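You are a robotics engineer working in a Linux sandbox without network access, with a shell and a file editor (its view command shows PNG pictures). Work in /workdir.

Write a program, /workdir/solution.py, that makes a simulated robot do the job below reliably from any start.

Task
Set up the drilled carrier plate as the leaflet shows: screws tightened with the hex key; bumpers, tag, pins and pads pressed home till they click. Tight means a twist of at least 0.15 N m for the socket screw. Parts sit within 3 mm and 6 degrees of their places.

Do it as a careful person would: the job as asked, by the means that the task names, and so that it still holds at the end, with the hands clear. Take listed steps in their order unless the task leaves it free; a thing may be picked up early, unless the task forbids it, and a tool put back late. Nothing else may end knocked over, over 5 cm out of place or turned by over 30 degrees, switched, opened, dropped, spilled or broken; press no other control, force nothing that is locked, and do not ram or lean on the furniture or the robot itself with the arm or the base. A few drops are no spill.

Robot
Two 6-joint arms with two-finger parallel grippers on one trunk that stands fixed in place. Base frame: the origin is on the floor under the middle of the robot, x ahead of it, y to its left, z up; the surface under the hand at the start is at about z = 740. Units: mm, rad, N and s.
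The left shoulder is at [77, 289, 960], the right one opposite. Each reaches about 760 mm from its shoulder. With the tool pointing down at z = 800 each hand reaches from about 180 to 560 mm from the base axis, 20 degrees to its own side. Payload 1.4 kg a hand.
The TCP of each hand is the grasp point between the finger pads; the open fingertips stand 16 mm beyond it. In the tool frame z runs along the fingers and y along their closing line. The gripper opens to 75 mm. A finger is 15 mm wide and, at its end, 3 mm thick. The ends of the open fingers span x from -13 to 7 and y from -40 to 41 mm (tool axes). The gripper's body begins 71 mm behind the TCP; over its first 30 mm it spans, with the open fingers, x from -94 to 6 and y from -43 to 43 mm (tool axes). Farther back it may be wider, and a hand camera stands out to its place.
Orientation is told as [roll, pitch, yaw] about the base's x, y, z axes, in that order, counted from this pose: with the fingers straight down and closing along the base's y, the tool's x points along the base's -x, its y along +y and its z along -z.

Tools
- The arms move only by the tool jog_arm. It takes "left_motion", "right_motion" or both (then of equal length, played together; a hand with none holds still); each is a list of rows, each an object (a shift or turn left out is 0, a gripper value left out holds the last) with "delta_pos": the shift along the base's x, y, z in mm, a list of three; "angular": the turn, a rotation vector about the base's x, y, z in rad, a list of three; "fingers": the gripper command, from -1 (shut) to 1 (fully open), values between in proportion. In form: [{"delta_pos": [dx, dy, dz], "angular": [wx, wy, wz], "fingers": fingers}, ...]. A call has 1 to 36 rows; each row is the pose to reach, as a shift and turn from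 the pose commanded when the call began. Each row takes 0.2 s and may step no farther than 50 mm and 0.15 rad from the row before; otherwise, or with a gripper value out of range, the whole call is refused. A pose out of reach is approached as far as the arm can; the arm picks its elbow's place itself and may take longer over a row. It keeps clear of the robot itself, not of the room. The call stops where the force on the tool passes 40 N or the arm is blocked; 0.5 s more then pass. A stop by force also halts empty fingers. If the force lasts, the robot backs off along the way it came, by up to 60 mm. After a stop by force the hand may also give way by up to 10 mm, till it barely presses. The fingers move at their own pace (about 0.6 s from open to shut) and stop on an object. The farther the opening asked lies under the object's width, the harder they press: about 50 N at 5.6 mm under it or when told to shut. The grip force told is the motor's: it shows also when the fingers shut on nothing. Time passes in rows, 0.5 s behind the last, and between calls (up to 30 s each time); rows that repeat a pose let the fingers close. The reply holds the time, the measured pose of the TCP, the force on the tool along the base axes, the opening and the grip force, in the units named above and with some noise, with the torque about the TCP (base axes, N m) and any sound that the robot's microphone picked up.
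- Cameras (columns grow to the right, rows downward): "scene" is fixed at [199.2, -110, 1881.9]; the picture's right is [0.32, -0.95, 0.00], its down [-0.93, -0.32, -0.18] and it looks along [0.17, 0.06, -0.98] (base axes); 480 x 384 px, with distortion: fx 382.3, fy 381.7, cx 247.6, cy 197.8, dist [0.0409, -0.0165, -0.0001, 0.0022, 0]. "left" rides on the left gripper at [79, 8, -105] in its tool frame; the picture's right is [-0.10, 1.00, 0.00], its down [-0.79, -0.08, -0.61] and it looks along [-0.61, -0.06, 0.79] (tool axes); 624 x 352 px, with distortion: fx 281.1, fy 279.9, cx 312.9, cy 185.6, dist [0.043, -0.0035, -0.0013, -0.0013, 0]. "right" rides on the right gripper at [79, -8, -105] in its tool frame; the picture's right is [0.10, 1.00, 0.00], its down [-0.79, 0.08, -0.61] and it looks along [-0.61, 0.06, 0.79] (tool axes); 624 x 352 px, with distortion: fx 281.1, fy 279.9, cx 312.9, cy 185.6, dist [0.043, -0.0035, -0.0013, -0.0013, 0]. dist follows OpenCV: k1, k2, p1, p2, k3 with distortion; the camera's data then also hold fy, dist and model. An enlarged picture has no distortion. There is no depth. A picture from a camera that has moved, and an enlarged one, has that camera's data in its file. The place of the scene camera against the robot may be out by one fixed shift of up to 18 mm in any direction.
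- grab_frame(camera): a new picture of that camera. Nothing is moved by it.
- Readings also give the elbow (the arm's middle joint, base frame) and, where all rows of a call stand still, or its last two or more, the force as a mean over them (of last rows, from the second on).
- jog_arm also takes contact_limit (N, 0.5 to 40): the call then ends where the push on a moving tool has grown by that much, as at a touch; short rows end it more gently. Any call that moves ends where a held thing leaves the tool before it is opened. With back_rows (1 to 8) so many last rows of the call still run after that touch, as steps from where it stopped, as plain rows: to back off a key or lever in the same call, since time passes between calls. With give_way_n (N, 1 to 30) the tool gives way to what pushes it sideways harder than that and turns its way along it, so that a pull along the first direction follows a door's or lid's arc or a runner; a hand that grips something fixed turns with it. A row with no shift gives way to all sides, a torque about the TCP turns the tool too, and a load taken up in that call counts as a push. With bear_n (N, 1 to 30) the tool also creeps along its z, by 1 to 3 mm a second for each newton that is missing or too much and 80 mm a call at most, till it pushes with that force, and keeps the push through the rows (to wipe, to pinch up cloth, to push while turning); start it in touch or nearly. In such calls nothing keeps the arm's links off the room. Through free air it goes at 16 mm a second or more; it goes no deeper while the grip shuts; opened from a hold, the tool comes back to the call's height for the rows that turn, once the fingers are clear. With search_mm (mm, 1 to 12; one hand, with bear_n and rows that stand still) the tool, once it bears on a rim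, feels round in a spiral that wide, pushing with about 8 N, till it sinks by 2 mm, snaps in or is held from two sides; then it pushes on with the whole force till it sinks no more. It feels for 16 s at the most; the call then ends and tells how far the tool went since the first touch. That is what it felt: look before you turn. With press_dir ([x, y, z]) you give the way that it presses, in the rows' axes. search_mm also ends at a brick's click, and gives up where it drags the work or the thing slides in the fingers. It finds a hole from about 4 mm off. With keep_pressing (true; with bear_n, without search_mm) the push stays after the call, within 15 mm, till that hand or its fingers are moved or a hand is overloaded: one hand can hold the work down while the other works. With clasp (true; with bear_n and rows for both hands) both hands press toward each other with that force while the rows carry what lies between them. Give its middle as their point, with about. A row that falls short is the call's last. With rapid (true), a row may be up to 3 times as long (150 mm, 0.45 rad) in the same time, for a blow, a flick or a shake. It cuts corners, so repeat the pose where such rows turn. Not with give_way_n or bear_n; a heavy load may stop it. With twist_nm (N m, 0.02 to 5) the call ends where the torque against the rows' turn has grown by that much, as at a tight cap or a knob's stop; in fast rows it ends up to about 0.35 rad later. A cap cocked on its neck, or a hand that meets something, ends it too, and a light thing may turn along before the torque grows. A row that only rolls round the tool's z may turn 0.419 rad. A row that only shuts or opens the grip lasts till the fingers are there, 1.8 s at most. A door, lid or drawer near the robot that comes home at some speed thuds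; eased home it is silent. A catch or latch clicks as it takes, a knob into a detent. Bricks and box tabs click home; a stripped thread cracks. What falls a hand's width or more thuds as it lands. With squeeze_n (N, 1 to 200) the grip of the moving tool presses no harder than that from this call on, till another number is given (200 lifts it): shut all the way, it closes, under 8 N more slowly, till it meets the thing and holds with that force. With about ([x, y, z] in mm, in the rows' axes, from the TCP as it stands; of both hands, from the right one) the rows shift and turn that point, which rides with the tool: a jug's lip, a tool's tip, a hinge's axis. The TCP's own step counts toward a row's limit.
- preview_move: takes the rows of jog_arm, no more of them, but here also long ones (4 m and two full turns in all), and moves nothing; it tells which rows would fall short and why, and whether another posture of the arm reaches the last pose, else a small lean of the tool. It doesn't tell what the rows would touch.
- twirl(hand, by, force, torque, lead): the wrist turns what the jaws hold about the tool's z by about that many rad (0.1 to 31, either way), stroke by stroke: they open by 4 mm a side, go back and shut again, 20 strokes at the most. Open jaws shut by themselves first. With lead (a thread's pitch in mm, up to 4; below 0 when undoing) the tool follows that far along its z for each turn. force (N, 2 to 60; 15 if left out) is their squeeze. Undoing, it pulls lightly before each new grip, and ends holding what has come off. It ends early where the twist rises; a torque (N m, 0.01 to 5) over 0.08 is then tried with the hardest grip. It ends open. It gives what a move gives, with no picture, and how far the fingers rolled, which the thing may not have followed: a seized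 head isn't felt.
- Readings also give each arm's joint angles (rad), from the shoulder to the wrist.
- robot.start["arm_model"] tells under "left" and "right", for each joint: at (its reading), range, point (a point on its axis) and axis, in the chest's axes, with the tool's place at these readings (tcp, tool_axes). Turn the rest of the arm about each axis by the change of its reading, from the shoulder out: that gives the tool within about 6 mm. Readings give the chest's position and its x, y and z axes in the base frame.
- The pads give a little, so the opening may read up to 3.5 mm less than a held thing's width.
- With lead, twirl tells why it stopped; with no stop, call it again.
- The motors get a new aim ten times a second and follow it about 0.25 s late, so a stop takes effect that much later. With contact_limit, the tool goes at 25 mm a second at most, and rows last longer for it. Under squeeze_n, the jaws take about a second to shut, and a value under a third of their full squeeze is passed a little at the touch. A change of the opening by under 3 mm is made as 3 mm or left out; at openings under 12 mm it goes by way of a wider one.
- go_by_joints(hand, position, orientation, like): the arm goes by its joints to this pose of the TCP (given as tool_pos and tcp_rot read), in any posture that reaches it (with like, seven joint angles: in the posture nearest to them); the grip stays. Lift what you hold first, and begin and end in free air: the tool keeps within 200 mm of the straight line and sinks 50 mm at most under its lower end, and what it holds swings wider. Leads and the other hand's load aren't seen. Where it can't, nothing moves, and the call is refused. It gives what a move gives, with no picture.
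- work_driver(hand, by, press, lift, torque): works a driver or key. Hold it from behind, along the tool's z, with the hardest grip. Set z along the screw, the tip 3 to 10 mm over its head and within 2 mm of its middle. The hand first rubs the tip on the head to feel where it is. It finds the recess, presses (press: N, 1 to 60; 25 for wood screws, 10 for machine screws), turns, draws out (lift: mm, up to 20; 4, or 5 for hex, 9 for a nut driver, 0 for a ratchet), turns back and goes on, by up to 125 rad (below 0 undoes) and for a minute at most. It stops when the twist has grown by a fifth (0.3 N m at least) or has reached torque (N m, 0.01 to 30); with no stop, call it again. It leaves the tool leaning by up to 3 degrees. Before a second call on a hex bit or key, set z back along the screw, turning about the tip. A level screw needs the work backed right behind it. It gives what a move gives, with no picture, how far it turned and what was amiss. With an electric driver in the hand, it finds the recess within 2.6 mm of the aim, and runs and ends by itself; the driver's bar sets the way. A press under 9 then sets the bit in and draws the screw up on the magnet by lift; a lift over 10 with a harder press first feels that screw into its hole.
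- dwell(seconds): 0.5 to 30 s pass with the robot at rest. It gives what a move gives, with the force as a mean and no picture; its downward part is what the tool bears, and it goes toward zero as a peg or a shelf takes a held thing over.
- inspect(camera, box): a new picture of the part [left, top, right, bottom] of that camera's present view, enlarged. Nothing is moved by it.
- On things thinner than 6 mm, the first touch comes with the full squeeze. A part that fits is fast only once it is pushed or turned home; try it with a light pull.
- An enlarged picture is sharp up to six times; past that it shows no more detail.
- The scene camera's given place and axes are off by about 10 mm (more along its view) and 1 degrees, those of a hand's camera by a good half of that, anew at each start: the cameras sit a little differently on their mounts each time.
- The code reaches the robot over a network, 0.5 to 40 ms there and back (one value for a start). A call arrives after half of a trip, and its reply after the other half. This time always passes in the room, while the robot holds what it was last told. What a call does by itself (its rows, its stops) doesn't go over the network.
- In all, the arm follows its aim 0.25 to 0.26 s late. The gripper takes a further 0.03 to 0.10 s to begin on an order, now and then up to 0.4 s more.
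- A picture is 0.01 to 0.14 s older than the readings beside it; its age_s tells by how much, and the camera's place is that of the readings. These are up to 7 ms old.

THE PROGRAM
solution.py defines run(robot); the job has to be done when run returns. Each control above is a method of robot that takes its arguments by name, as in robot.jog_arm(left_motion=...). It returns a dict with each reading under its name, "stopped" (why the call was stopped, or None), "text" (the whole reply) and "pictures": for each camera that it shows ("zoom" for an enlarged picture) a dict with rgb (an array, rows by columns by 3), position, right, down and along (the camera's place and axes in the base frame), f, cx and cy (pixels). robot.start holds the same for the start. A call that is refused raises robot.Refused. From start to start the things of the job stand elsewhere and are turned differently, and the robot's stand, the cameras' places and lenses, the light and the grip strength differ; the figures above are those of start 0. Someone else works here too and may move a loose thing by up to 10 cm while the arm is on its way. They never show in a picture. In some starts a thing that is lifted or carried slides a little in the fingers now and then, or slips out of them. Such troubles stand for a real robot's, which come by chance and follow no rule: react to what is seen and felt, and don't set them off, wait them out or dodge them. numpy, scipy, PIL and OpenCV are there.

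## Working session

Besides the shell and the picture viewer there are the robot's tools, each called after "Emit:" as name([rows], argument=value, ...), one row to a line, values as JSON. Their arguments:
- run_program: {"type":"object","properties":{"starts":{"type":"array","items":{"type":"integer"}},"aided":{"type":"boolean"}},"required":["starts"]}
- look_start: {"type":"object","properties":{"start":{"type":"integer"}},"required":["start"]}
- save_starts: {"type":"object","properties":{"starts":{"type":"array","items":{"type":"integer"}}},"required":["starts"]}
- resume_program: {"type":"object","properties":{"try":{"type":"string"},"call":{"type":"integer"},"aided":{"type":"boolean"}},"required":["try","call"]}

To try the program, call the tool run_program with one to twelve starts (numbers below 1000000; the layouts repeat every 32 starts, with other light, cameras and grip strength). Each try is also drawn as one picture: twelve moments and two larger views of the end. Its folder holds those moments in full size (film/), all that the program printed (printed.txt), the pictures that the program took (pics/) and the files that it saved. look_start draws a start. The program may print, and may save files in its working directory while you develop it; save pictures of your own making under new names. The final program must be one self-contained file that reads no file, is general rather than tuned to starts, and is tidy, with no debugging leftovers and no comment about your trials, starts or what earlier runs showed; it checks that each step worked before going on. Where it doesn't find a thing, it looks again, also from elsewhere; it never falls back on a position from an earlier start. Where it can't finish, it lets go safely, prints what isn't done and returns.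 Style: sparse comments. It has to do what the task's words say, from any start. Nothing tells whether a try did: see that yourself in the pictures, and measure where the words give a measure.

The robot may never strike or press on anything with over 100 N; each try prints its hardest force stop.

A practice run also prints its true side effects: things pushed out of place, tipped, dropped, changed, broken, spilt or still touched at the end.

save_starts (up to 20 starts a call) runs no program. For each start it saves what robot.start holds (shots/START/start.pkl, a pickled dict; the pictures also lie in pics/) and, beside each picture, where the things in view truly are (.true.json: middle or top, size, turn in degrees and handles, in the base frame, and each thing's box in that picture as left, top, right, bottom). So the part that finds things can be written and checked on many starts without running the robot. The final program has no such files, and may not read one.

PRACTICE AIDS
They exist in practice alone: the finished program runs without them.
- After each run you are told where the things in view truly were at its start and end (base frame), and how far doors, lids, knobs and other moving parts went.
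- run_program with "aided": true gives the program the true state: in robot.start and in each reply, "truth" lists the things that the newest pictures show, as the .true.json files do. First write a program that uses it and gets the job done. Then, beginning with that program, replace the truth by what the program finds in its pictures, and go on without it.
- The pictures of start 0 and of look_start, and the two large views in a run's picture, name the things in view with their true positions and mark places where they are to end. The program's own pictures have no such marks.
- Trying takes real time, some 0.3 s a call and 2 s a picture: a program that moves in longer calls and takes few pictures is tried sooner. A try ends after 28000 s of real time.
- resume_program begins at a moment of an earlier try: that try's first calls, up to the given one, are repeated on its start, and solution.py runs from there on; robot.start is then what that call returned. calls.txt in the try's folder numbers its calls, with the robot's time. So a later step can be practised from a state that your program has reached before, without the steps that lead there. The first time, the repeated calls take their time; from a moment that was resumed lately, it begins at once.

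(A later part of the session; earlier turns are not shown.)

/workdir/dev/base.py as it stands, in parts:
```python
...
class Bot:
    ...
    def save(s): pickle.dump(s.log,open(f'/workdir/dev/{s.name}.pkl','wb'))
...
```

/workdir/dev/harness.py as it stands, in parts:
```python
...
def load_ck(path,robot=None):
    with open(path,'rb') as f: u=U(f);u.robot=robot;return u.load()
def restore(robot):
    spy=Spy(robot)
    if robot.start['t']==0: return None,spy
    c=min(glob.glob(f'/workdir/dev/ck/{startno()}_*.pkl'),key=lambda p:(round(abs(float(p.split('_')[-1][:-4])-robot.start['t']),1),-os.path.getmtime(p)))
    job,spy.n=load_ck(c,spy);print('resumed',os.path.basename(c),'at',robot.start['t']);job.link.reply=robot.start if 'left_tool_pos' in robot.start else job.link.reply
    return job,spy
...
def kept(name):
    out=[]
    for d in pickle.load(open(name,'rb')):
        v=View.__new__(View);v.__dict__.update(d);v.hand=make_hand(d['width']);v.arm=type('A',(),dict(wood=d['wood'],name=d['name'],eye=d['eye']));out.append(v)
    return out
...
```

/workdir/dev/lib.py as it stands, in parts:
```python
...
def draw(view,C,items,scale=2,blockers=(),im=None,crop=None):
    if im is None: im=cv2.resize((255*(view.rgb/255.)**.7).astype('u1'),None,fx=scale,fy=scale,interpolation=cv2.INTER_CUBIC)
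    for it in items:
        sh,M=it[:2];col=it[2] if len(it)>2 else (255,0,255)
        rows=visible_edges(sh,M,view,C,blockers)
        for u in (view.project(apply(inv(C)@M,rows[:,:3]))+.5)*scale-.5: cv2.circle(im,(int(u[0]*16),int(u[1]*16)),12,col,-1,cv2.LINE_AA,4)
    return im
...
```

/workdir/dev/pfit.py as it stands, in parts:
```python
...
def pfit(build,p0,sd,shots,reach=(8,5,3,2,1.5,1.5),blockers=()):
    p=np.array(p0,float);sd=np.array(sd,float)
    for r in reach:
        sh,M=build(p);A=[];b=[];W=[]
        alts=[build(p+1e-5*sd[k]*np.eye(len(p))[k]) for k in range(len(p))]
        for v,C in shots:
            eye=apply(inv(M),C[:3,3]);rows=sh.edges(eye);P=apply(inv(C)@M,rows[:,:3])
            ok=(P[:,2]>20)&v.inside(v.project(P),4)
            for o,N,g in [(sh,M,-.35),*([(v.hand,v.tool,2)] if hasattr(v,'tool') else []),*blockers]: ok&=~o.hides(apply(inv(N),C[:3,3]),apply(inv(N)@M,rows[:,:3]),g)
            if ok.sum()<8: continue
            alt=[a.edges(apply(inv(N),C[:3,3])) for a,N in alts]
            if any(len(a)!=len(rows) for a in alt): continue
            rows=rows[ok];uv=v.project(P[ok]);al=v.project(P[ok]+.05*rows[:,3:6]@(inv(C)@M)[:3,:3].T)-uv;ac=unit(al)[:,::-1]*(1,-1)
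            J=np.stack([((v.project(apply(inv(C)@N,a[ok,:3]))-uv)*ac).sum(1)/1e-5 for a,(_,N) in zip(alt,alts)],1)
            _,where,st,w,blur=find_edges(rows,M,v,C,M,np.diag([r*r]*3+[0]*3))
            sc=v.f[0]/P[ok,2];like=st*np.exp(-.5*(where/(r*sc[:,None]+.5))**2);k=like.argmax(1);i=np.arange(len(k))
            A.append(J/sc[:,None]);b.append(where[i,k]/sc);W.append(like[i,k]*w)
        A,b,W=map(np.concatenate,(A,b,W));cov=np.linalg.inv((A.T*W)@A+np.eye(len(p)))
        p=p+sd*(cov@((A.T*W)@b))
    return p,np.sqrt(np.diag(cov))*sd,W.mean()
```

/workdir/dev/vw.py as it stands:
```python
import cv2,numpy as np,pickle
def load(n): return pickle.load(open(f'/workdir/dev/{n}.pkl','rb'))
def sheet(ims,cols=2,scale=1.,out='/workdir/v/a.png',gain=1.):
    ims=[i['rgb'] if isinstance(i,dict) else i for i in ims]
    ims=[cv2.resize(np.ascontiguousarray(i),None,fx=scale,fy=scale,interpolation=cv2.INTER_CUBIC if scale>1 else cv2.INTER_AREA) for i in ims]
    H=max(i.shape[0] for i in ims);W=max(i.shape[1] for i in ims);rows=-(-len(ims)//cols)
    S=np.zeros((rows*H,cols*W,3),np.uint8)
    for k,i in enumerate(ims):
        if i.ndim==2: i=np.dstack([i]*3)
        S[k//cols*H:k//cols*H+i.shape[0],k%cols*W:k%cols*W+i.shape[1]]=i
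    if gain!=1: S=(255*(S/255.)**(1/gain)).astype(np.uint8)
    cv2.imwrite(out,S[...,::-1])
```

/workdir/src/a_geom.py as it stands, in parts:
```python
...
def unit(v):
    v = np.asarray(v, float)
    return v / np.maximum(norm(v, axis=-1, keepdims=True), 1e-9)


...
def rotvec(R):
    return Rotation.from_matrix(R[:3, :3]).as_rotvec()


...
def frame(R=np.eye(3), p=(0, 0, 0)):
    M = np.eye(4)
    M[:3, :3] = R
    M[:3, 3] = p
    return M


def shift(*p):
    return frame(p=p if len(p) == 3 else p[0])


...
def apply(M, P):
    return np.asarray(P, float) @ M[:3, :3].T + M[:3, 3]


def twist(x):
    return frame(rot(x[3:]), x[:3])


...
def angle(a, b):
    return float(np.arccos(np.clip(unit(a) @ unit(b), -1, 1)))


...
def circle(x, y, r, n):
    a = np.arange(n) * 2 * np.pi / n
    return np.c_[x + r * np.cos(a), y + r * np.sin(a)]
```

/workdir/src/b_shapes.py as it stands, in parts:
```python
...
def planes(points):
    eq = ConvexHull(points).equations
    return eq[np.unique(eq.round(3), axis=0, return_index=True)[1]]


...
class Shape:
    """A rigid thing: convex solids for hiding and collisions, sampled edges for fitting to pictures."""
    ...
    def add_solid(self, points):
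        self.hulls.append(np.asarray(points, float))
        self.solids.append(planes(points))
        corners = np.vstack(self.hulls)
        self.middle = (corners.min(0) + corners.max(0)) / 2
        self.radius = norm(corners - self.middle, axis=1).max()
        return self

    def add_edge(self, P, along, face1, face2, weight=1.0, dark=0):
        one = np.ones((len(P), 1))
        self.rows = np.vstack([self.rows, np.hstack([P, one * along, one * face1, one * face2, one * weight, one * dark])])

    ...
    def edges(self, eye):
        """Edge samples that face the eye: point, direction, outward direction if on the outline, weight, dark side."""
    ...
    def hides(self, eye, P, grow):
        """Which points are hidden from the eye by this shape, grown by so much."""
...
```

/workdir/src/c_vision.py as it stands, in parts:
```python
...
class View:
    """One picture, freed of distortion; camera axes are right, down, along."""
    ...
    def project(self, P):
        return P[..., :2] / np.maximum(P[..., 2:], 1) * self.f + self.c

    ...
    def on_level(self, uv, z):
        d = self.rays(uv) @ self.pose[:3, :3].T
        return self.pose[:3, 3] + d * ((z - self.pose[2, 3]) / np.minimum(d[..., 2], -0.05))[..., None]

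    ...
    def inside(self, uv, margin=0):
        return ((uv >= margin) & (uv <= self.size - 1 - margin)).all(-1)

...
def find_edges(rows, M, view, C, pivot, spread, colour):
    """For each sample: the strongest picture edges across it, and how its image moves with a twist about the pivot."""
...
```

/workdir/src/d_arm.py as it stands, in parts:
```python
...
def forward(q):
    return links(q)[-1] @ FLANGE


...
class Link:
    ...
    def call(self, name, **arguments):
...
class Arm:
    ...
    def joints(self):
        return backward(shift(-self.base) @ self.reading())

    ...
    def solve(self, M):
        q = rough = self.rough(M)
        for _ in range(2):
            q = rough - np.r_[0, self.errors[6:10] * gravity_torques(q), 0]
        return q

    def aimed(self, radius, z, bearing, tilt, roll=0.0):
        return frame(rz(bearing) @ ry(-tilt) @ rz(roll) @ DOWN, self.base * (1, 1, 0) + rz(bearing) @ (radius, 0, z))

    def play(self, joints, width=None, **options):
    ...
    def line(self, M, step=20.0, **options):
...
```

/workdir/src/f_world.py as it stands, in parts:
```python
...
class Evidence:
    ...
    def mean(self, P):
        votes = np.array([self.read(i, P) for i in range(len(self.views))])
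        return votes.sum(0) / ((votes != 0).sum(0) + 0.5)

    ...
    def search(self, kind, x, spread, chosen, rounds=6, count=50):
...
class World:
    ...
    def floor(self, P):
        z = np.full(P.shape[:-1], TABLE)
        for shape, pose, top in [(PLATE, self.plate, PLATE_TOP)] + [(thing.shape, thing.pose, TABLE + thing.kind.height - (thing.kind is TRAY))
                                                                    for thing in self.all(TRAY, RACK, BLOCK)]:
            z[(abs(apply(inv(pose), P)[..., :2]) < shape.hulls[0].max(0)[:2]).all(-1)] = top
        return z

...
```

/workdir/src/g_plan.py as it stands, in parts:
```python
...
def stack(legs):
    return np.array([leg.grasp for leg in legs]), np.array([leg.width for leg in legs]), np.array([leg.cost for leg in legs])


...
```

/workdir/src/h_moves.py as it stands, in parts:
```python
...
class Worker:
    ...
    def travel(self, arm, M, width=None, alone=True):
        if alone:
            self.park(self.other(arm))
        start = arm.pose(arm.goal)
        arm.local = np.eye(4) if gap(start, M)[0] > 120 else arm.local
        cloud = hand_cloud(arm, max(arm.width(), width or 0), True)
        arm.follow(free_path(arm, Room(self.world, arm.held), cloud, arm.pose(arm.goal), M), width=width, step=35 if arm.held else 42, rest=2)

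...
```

View /workdir/v/a.png

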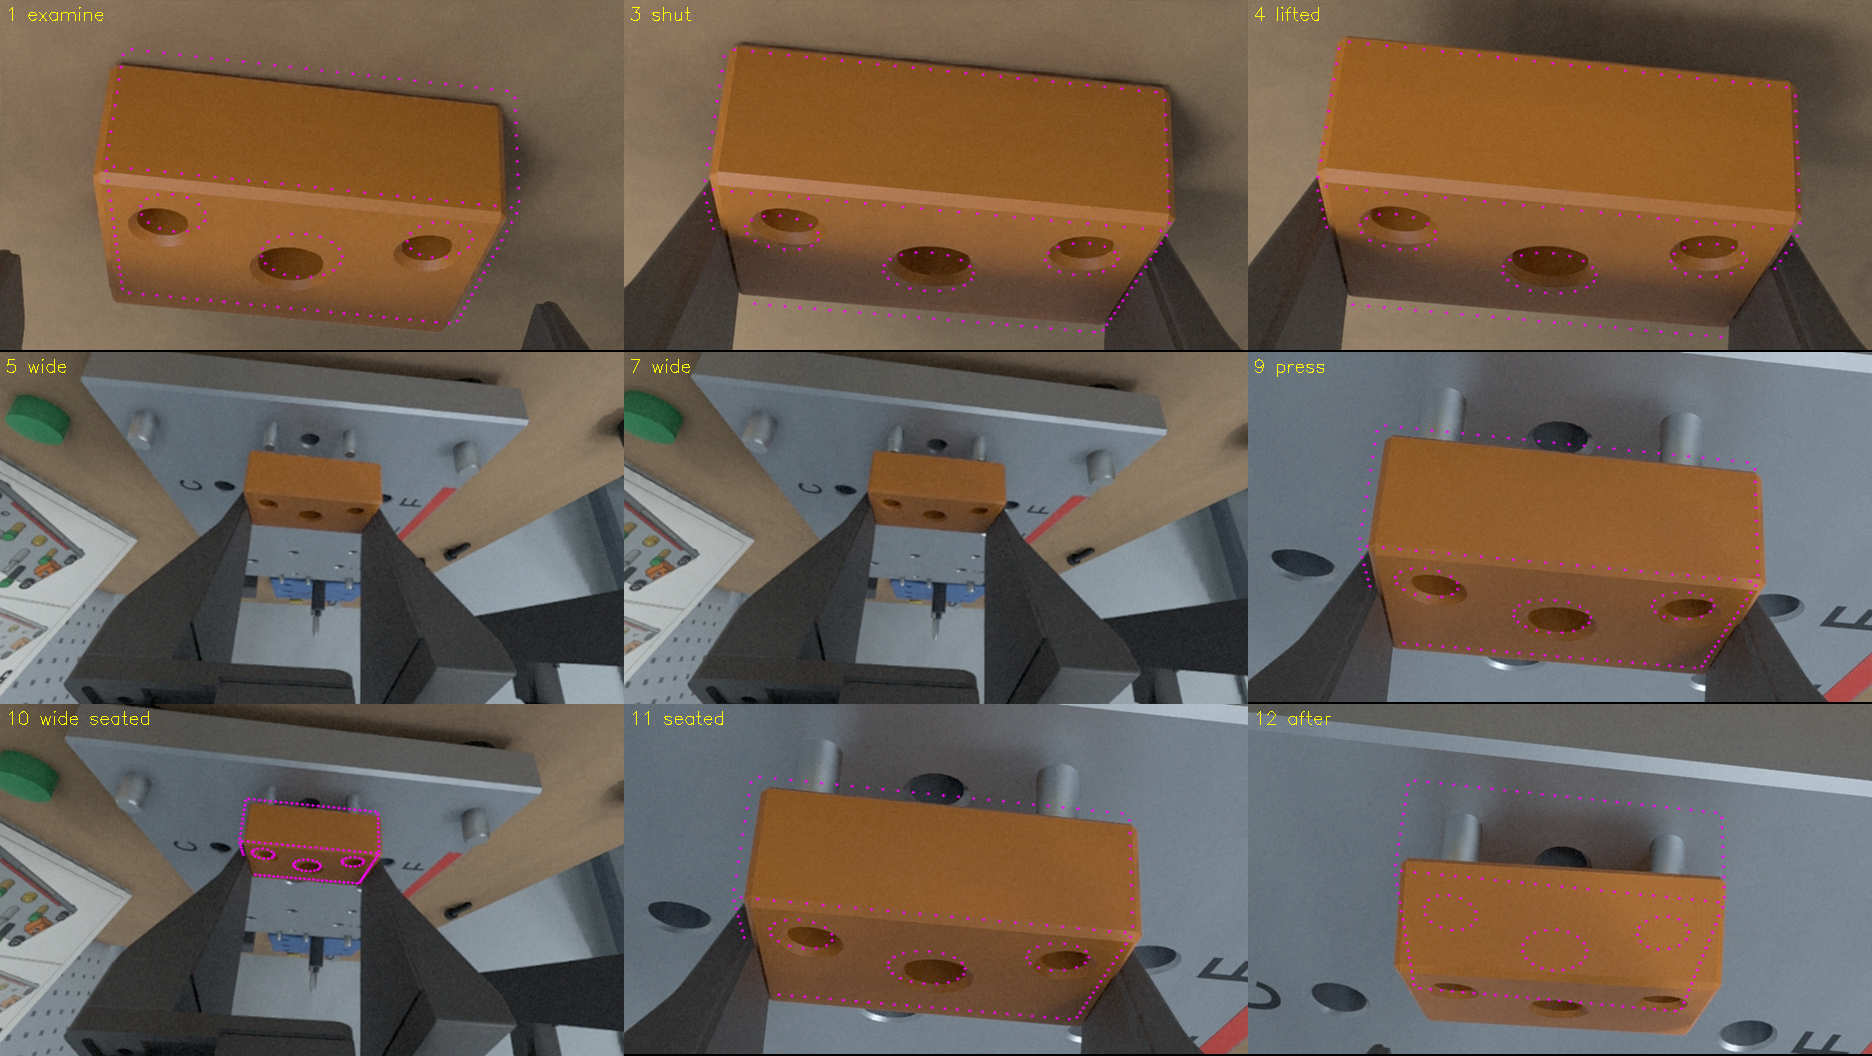

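```bash
cd /workdir/dev; cp drive.py drive_ins.py; cat > drive.py <<'EOF'
def run(robot):
    job,spy=restore(robot)
    W=job.world;out=[]
    for arm,(r,t) in zip(job.arms,((430,0.),(560,.55))):
        b=-.45*np.sign(arm.base[1])
        job.travel(arm,arm.aimed(r,880,b,t))
        g=arm.goal.copy()
        seq=[*range(0,22,3),*range(20,-22,-2),*range(-20,10,2),-10,10,-10,-9,-8,10,9,8,0]
        for k,s in enumerate(seq):
            c=g+s*1e-3*np.array([.7,1,-1,1,.7,.7])
            arm.play([c]*(1+k%2));a=arm.joints();t0=job.link.reply['t']
            if k%5==0 or k>len(seq)-10: job.link.call('dwell',seconds=1.0)
            out.append(np.r_[arm is job.arms[1],t0,c-g,a-g,arm.joints()-g,np.array(job.link.reply[arm.name+'_joint angles'])[[0,1,3,4,5,6]]])
    np.save('/workdir/dev/stair.npy',out)
EOF
```

```text
(no output)
```

Emit:
resume_program(try="runs/014_start0", call=91)

```text
start 0: the program ran to its end; ended at 352 s after 145 calls; force stops 0; side effects: none; picture: runs/015_start0/film.png
truly, at the start (base frame, mm): tall rest post middle [414.0, 237.0, 776.0], turned -124.0 degrees; tall rest post middle [291.0, 165.0, 776.0], turned 169.0 degrees; short rest post middle [289.0, 355.0, 766.0], turned 116.0 degrees; short rest post middle [275.0, 302.0, 766.0], turned -35.0 degrees; end guide middle [464.0, -449.0, 749.0], turned -19.0 degrees; end guide middle [655.0, -388.0, 749.0], turned 153.0 degrees; rest pad middle [597.0, -49.0, 747.0], turned 4.0 degrees; rest pad middle [496.0, -141.0, 747.0], turned 92.0 degrees; rest pad middle [340.0, -182.0, 755.0], turned 68.0 degrees; rest pad middle [280.0, -227.0, 747.0], turned -113.0 degrees; thin locating pin middle [407.0, 338.0, 792.0], turned -89.0 degrees; thick locating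 pin middle [350.0, 500.0, 752.0], turned 113.0 degrees; round data tag middle [442.0, 457.0, 751.0], turned 156.0 degrees; corner bumper middle [413.0, -359.0, 757.0], turned 11.0 degrees; corner bumper middle [498.0, -195.0, 749.0], turned 140.0 degrees; corner bumper middle [572.0, -209.0, 749.0], turned -111.0 degrees
truly, at the end (base frame, mm): tall rest post middle [414.0, 237.0, 776.0], turned -124.0 degrees; tall rest post middle [291.0, 165.0, 776.0], turned 169.0 degrees; short rest post middle [289.0, 355.0, 766.0], turned 116.0 degrees; short rest post middle [275.0, 302.0, 766.0], turned -35.0 degrees; end guide middle [464.0, -449.0, 749.0], turned -19.0 degrees; end guide middle [655.0, -388.0, 749.0], turned 153.0 degrees; rest pad middle [597.0, -49.0, 747.0], turned 4.0 degrees; rest pad middle [496.0, -141.0, 747.0], turned 92.0 degrees; rest pad middle [340.0, -182.0, 755.0], turned 68.0 degrees; rest pad middle [280.0, -227.0, 747.0], turned -113.0 degrees; thin locating pin middle [407.0, 338.0, 792.0], turned -89.0 degrees; thick locating pin middle [350.0, 500.0, 752.0], turned 113.0 degrees; round data tag middle [442.0, 457.0, 751.0], turned 156.0 degrees; corner bumper middle [413.0, -359.0, 757.0], turned 11.0 degrees; corner bumper middle [498.0, -195.0, 749.0], turned 140.0 degrees; corner bumper middle [572.0, -209.0, 749.0], turned -111.0 degrees
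resumed 0_197.3.pkl at 197.3
```

```bash
cd /workdir/dev; cat > plot.py <<'EOF'
import cv2,numpy as np
def plot(series,w=620,h=330,title=''):
    im=np.full((h,w,3),255,'u1');A=np.vstack([np.c_[x,y] for x,y in series]);lo,hi=A.min(0),A.max(0);s=np.maximum(hi-lo,1e-9)
    f=lambda P:np.int32(((P-lo)/s*(w-50,-(h-40))+(40,h-20))*8)
    for ax in (0,1):
        st=10**np.floor(np.log10(s[ax]/2));st*=1 if s[ax]/st<8 else 2 if s[ax]/st<14 else 5
        for g in np.arange(np.ceil(lo[ax]/st),hi[ax]/st)*st:
            a,b=lo.copy(),hi.copy();a[ax]=b[ax]=g;a,b=f(a)//8,f(b)//8;cv2.line(im,tuple(map(int,a)),tuple(map(int,b)),(220,)*3);cv2.putText(im,f'{g:g}',(int(a[0])-8,h-5) if ax==0 else (2,int(a[1])),0,.35,(0,0,0))
    for (x,y),c in zip(series,[(200,0,0),(0,140,0),(0,0,220),(200,120,0),(160,0,160),(0,150,150)]*5):
        P=f(np.c_[x,y]);cv2.polylines(im,[P],False,c,1,cv2.LINE_AA,3)
        for p in P: cv2.circle(im,tuple(map(int,p)),12,c,-1,cv2.LINE_AA,3)
    cv2.putText(im,title,(45,14),0,.5,(0,0,0));return im
EOF
python3 -c "
from plot import *
from vw import sheet
d=np.load('stair.npy');ims=[]
for a in (0,1):
    x=d[d[:,0]==a];k=np.arange(len(x))
    for j in range(6): ims.append(plot([(k,1e3*x[:,2+j]),(k,1e3*x[:,8+j]),(k,1e3*x[:,14+j])],title=f'arm{a} j{j}'))
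sheet(ims,3)
"
```

```text
(no output)
```

View /workdir/v/a.png

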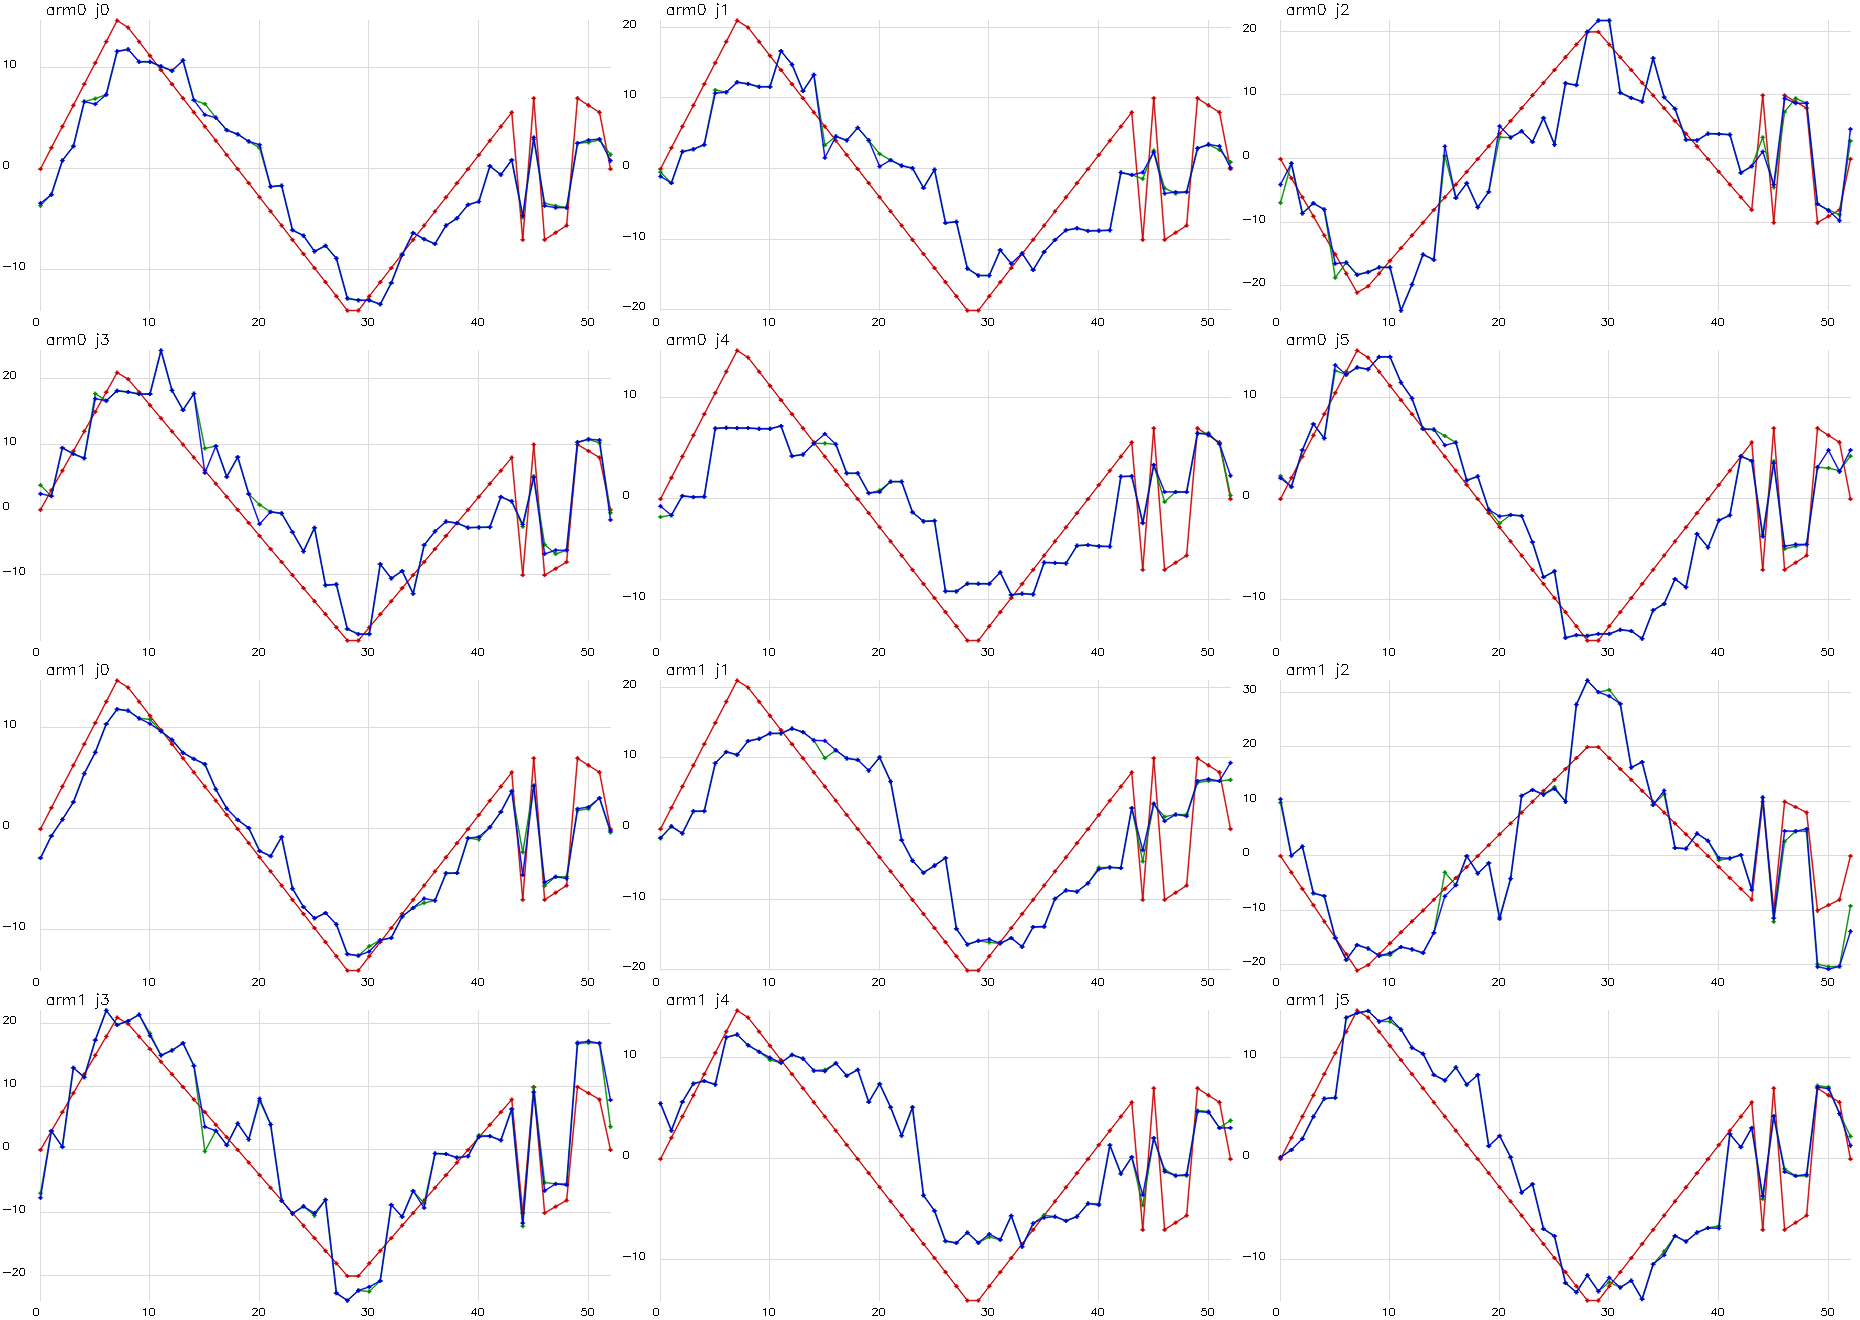

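```bash
cd /workdir/dev; export OMP_NUM_THREADS=1 OPENBLAS_NUM_THREADS=1; python3 -c "
from harness import *
from plot import *
d=np.load('stair.npy');ims=[]
job,_=load_ck('ck/0_197.3.pkl')
for a,(r,t) in zip((0,1),((430,0.),(560,.55))):
    arm=job.arms[a];b=-.45*np.sign(arm.base[1]);g=arm.solve(arm.aimed(r,880,b,t))
    x=d[d[:,0]==a];k=np.arange(len(x));G=forward(g)
    raw=x[:,20:];mine=x[:,14:20]+g
    print('raw-mine sd',[(round(1e3*np.std(raw[:,j]-mine[:,j]),1),round(1e3*np.std(raw[:,j]+mine[:,j]),1)) for j in range(6)])
    f=lambda Q:np.array([np.r_[rz(-b)@(forward(g+q)[:3,3]-G[:3,3]),1e3*rz(-b)@rotvec(forward(g+q)@inv(G))] for q in Q])
    C,A,B=f(x[:,2:8]),f(x[:,8:14]),f(x[:,14:20])
    for j in range(6): ims.append(plot([(k,C[:,j]),(k,A[:,j]),(k,B[:,j])],title=f'arm{a} '+'r t z rr rt rz'.split()[j]))
    print(np.diff(x[:,1]))
sheet(ims,3)
"
```

```text
raw-mine sd [(np.float64(14.0), np.float64(0.5)), (np.float64(1.0), np.float64(16.8)), (np.float64(1.7), np.float64(21.8)), (np.float64(1.3), np.float64(21.0)), (np.float64(0.7), np.float64(10.7)), (np.float64(0.8), np.float64(16.5))]
[2.4 0.7 0.9 0.8 1.  2.2 1.  0.7 0.9 0.7 2.5 0.7 1.1 0.7 1.  2.2 0.9 0.8 0.9 0.7 2.5 0.7 0.9 0.7 1.  2.2 0.9 0.8 0.9 0.7 2.5 0.7 0.9 0.7 1.  2.2 0.9 0.8 0.9 0.7 2.5 0.7 0.9 0.7 2.5 2.2 2.5 2.2 2.4
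 2.3 2.4 2.3]
raw-mine sd [(np.float64(0.7), np.float64(13.7)), (np.float64(1.0), np.float64(19.6)), (np.float64(1.7), np.float64(28.4)), (np.float64(1.3), np.float64(24.8)), (np.float64(13.5), np.float64(0.9)), (np.float64(17.2), np.float64(0.8))]
[2.5 0.7 0.9 0.7 1.  2.2 0.9 0.8 0.9 0.7 2.5 0.7 0.9 0.8 0.9 2.2 1.  0.7 0.9 0.7 2.5 1.1 0.9 0.8 0.9 2.2 1.  0.7 0.9 0.8 2.4 0.7 1.  0.7 0.9 2.2 1.  0.7 0.9 0.8 2.4 0.7 1.  0.9 2.4 2.3 2.4 2.2 2.5
 2.3 2.4 2.2]
```

View /workdir/v/a.png

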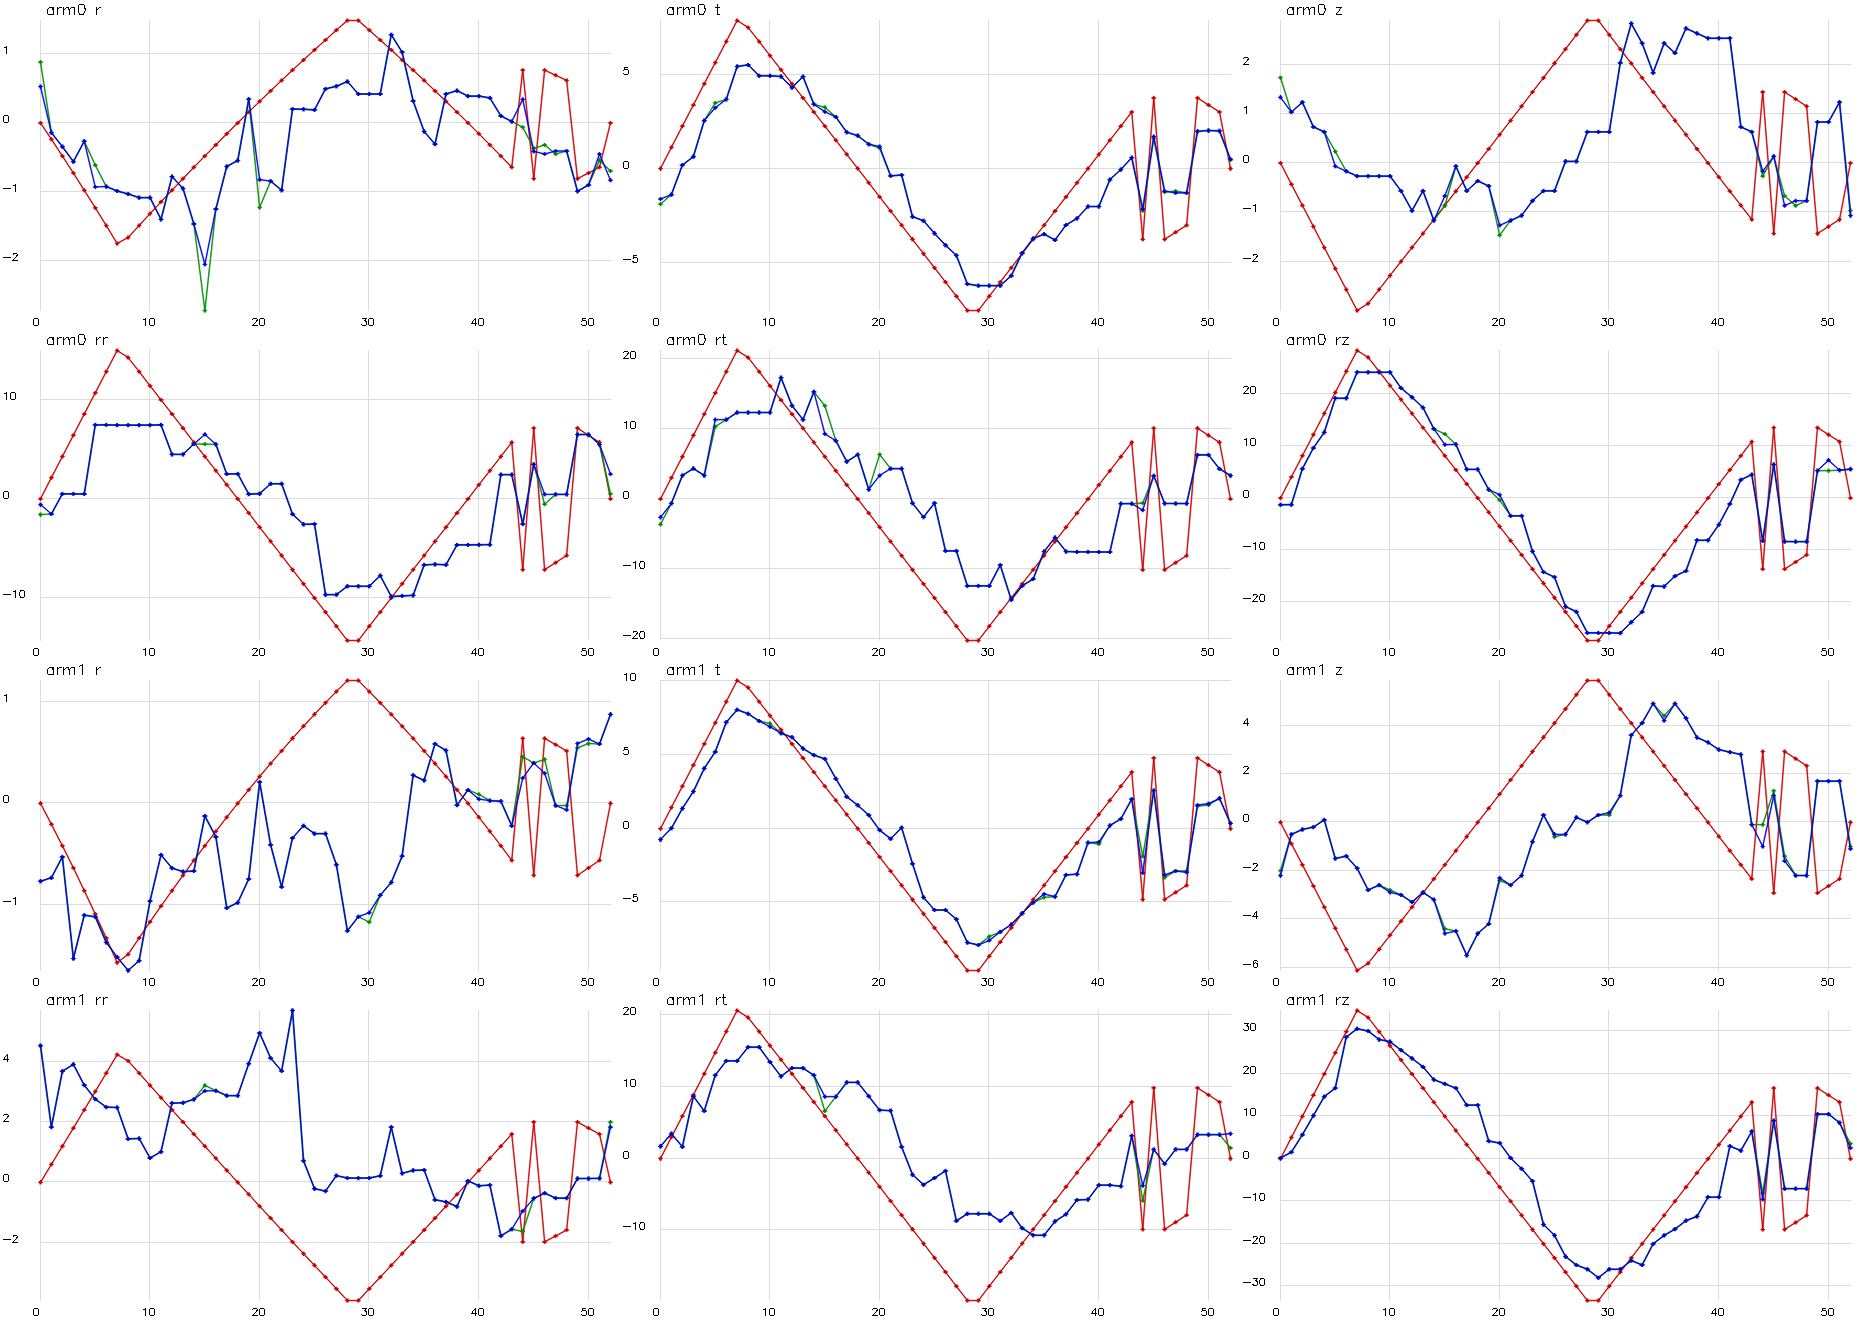

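```bash
cd /workdir/dev; export OMP_NUM_THREADS=1 OPENBLAS_NUM_THREADS=1
sed -i 's/np.diag(\[r\*r\]\*3+\[0\]\*3))/np.diag([r*r]*3+[0]*3),None)/' pfit.py
python3 -c "
from harness import *
ims=[]
for n in ('ex3_0','ex3_30'):
    d=load(n)
    for i,p in enumerate(d if isinstance(d,list) else d['pics']):
        if 'guide' in str(p.get('tag')): print(n,i,p['tag'],[k for k in p if k!='rgb'] if not ims else '');ims.append(p['rgb']) if p['tag'].endswith(' z') else 0
sheet(ims,3,gain=1.3)
"
```

```text
ex3_0 8 end guide ['position', 'right', 'down', 'along', 'f', 'cx', 'cy', 'fy', 'dist', 'model', 'age_s', 'cam', 'tag', 'truth', 'read']
ex3_0 9 end guide z ['position', 'right', 'down', 'along', 'f', 'cx', 'cy', 'age_s', 'cam', 'tag', 'truth', 'read']
ex3_0 10 end guide 
ex3_0 11 end guide z 
ex3_30 8 end guide 
ex3_30 9 end guide z 
ex3_30 10 end guide 
ex3_30 11 end guide z 
```

View /workdir/v/a.png

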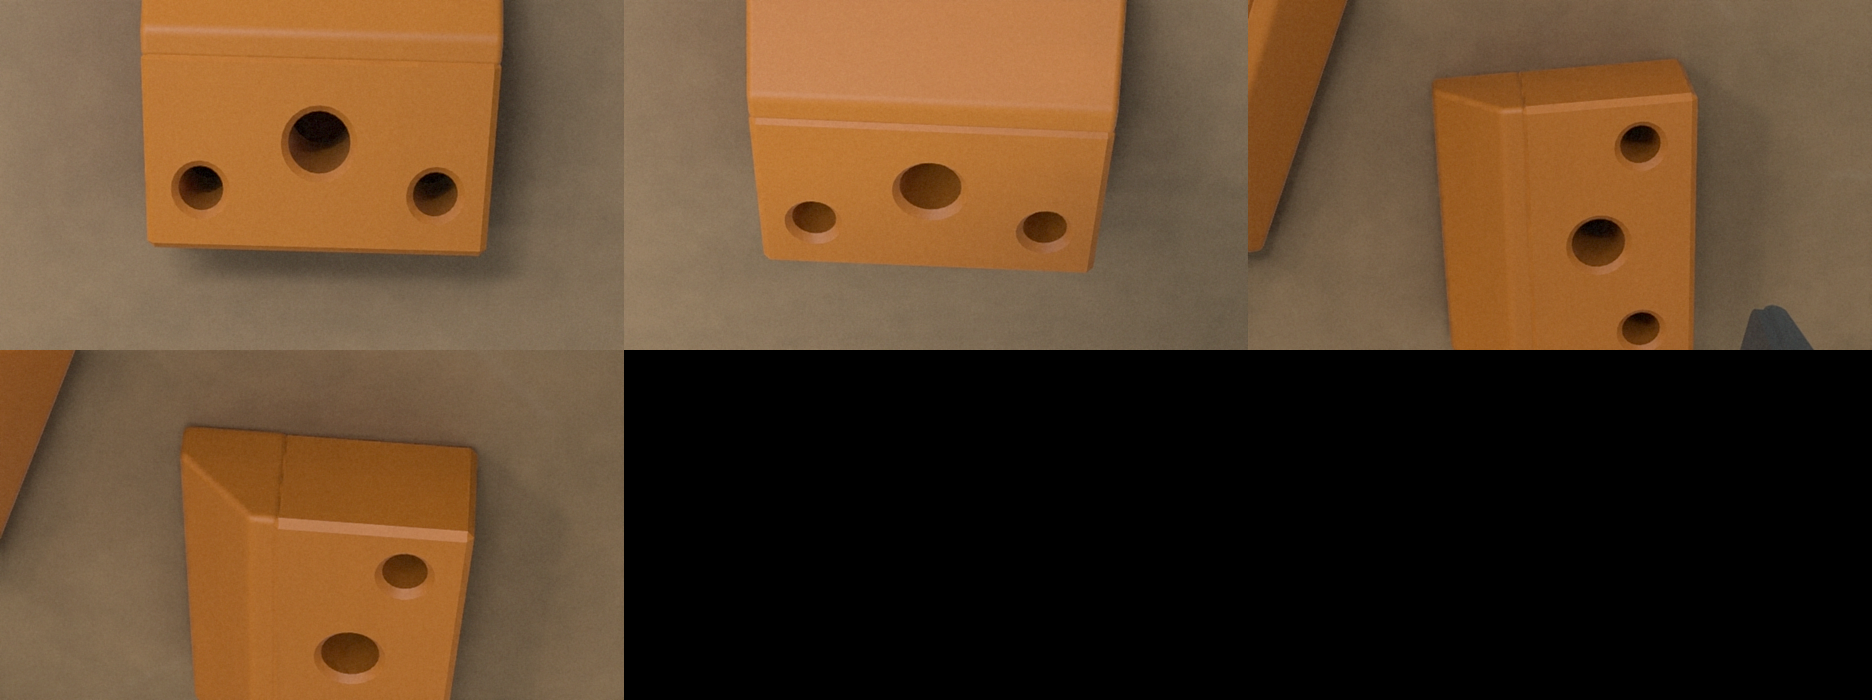

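```bash
cd /workdir/dev; export OMP_NUM_THREADS=1 OPENBLAS_NUM_THREADS=1; cat > t40.py <<'EOF'
from harness import *
def guide(p):
    c,xs,xd,yd,rs,rd,ch,xk,zk,h,cb=p
    g=Shape()
    pts=[(x,s*y,z) for s in (1,-1) for x,y,z in ((-21,25,0),(-21,25,zk),(xk,25,h-c),(xk+.4*c,25-c,h),(21-c,25-c,h),(21-c,25,h-c),(21,25-c,h-c),(21-c,25,0),(21,25-c,0))]
    g.add_solid(pts)
    def L(a,b,f1,f2,n=12):
        a,b=np.array(a,float),np.array(b,float);g.add_edge(a+((np.arange(n)+.5)/n)[:,None]*(b-a),unit(b-a),unit(f1),unit(f2))
    for s in (1,-1):
        L((xk+2,s*(25-c),h),(20,s*(25-c),h),EZ,(0,s,1));L((xk+2,s*25,h-c),(20,s*25,h-c),s*EY,(0,s,1));L((-20,s*25,cb),(20,s*25,cb),s*EY,-EZ)
        L((21-c,s*25,1),(21-c,s*25,16),s*EY,(1,s,0),8);L((21,s*(25-c),1),(21,s*(25-c),16),EX,(1,s,0),8)
        L((-20.7,s*24.7,zk),(xk,s*24.7,h-.3),s*EY,(-1,0,1),6)
    L((21-c,-24,h),(21-c,24,h),EZ,(1,0,1),20);L((21,-24,h-c),(21,24,h-c),EX,(1,0,1),20);L((21,-24,cb),(21,24,cb),EX,-EZ,20)
    L((xk,-24,h),(xk,24,h),EZ,(-1,0,1),20);L((-21,-24,zk),(-21,24,zk),-EX,(-1,0,1),20);L((-21,-24,cb),(-21,24,cb),-EX,-EZ,20)
    for x,y,r in ((xs,0,rs),(xd,yd,rd),(xd,-yd,rd)):
        o=np.c_[circle(0,0,1,16),np.zeros(16)]
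        g.add_edge((r+ch)*o+(x,y,h),np.cross(EZ,o),EZ,EZ,1)
        g.add_edge(r*o+(x,y,h-ch),np.cross(EZ,o),EZ,EZ,1,1)
    g.solids=[planes(np.array(pts)*(1,1,1)-(0,0,.0)).copy()];g.solids[0][:,3]+=.0
    g.solids[0][:,3]+=np.where(g.solids[0][:,2]>.99,1.2,0)
    return g
shots=[]
for v in kept('ins0.pkl')[:12]:
    if v.info[1]=='end guide' and len(shots)<6:
        f=fit(GUIDE.shape,v.info[2],[(v,v.pose)],[2,2,2,.02,.02,.02]);shots.append([v,inv(v.pose)@f.pose,[(v.hand,inv(v.pose)@v.tool,2)]])
for n in ('ex3_0','ex3_30'):
    d=load(n);d=d if isinstance(d,list) else d['pics']
    for i in (9,11):
        v=View(d[i]);w=View(d[i-1]);ts=[t for t in d[i]['truth']+d[i-1]['truth'] if t['name']=='end guide']
        t=min(ts,key=lambda t:angle(np.array(t['centre'])-v.told[:3,3],v.told[:3,2]))
        M=frame(rz(np.radians(t['yaw'])),(*t['centre'][:2],740))
        r,g,b=v.rgb.astype(float).transpose(2,0,1);m=(r>1.4*g)&(r>2.2*b)
        _,lab,st,cen=cv2.connectedComponentsWithStats(m.astype('u1'));c=cen[1+st[1:,4].argmax()];v.pose=v.told
        M[:2,3]=v.on_level(c,752)[:2]
        f=max((fit(GUIDE.shape,shift(dx,dy,dz)@M,[(v,v.told)],[5,5,5,.05,.05,.05]) for dx in(-7,0,7) for dy in (-7,0,7) for dz in (-8,8)),key=lambda f:f.score*min(f.count,200))
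        print(n,i,f.score);shots.append([v,inv(v.told)@f.pose,[]])
p=np.array([1,5.5,13,17,4.4,3.2,.8,-9,6,18,0.]);sd=np.array([.3,1,1,1,.5,.5,.3,1,1,.02,.5]);I=np.eye(4)
for r in (1.5,1,.7,.5,.4,.3,.3,.25):
    sh=guide(p);alts=[guide(p+1e-4*sd[k]*np.eye(len(p))[k]) for k in range(len(p))];N=len(p)+6*len(shots);H=np.eye(N)*.3;g=np.zeros(N);sc=[]
    for i,(v,M,bl) in enumerate(shots):
        eye=inv(M)[:3,3];rows=sh.edges(eye);P=apply(M,rows[:,:3]);ok=v.inside(v.project(P),4)
        for o,Nn,gr in [(sh,M,-.35),*bl]: ok&=~o.hides(inv(Nn)[:3,3],apply(inv(Nn)@M,rows[:,:3]),gr)
        alt=[a.edges(eye)[ok] for a in alts];rows=rows[ok];uv=v.project(P[ok]);ac=unit(v.project(P[ok]+.05*rows[:,3:6]@M[:3,:3].T)-uv)[:,::-1]*(1,-1)
        J,where,st,w,blur=find_edges(rows,M,v,I,M,np.diag([r*r]*3+[0]*3),None)
        A=np.zeros((len(rows),N));A[:,:len(p)]=np.stack([((v.project(apply(M,a[:,:3]))-uv)*ac).sum(1)/1e-4 for a in alt],1);A[:,len(p)+6*i:len(p)+6*i+6]=J*(1,1,1,.03,.03,.03)
        s=v.f[0]/P[ok,2];like=st*np.exp(-.5*(where/(r*s[:,None]))**2);k=like.argmax(1);j=np.arange(len(k));W=like[j,k]*10;A/=s[:,None]
        H+=(A.T*W)@A;g+=(A.T*W)@(where[j,k]/s);sc.append(W.mean()/10)
    x=np.linalg.solve(H,g);p=p+sd*x[:len(p)]
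    for i,s in enumerate(shots): s[1]=s[1]@twist(x[len(p)+6*i:len(p)+6*i+6]*(1,1,1,.03,.03,.03))
print('c,xs,xd,yd,rs,rd,ch,xk,zk,h,cb',p,np.sqrt(np.diag(np.linalg.inv(H)))[:len(p)]*sd,np.array(sc))
sheet([draw(v,I,[(guide(p),M)],1,bl) for v,M,bl in shots[1:]],3)
EOF
python3 t40.py
```

```text
ex3_0 9 0.8032545557489866
ex3_0 11 0.58992520458823
ex3_30 9 0.6917292882404236
ex3_30 11 0.7156572384718819
c,xs,xd,yd,rs,rd,ch,xk,zk,h,cb [  0.44   5.27  12.34  16.99   4.35   3.15   0.03 -10.3    5.17  18.     1.46] [0.03 0.06 0.04 0.03 0.03 0.02 0.02 0.09 0.51 0.04 0.06] [0.73 0.73 0.72 0.73 0.71 0.66 0.77 0.46 0.72 0.67]
```

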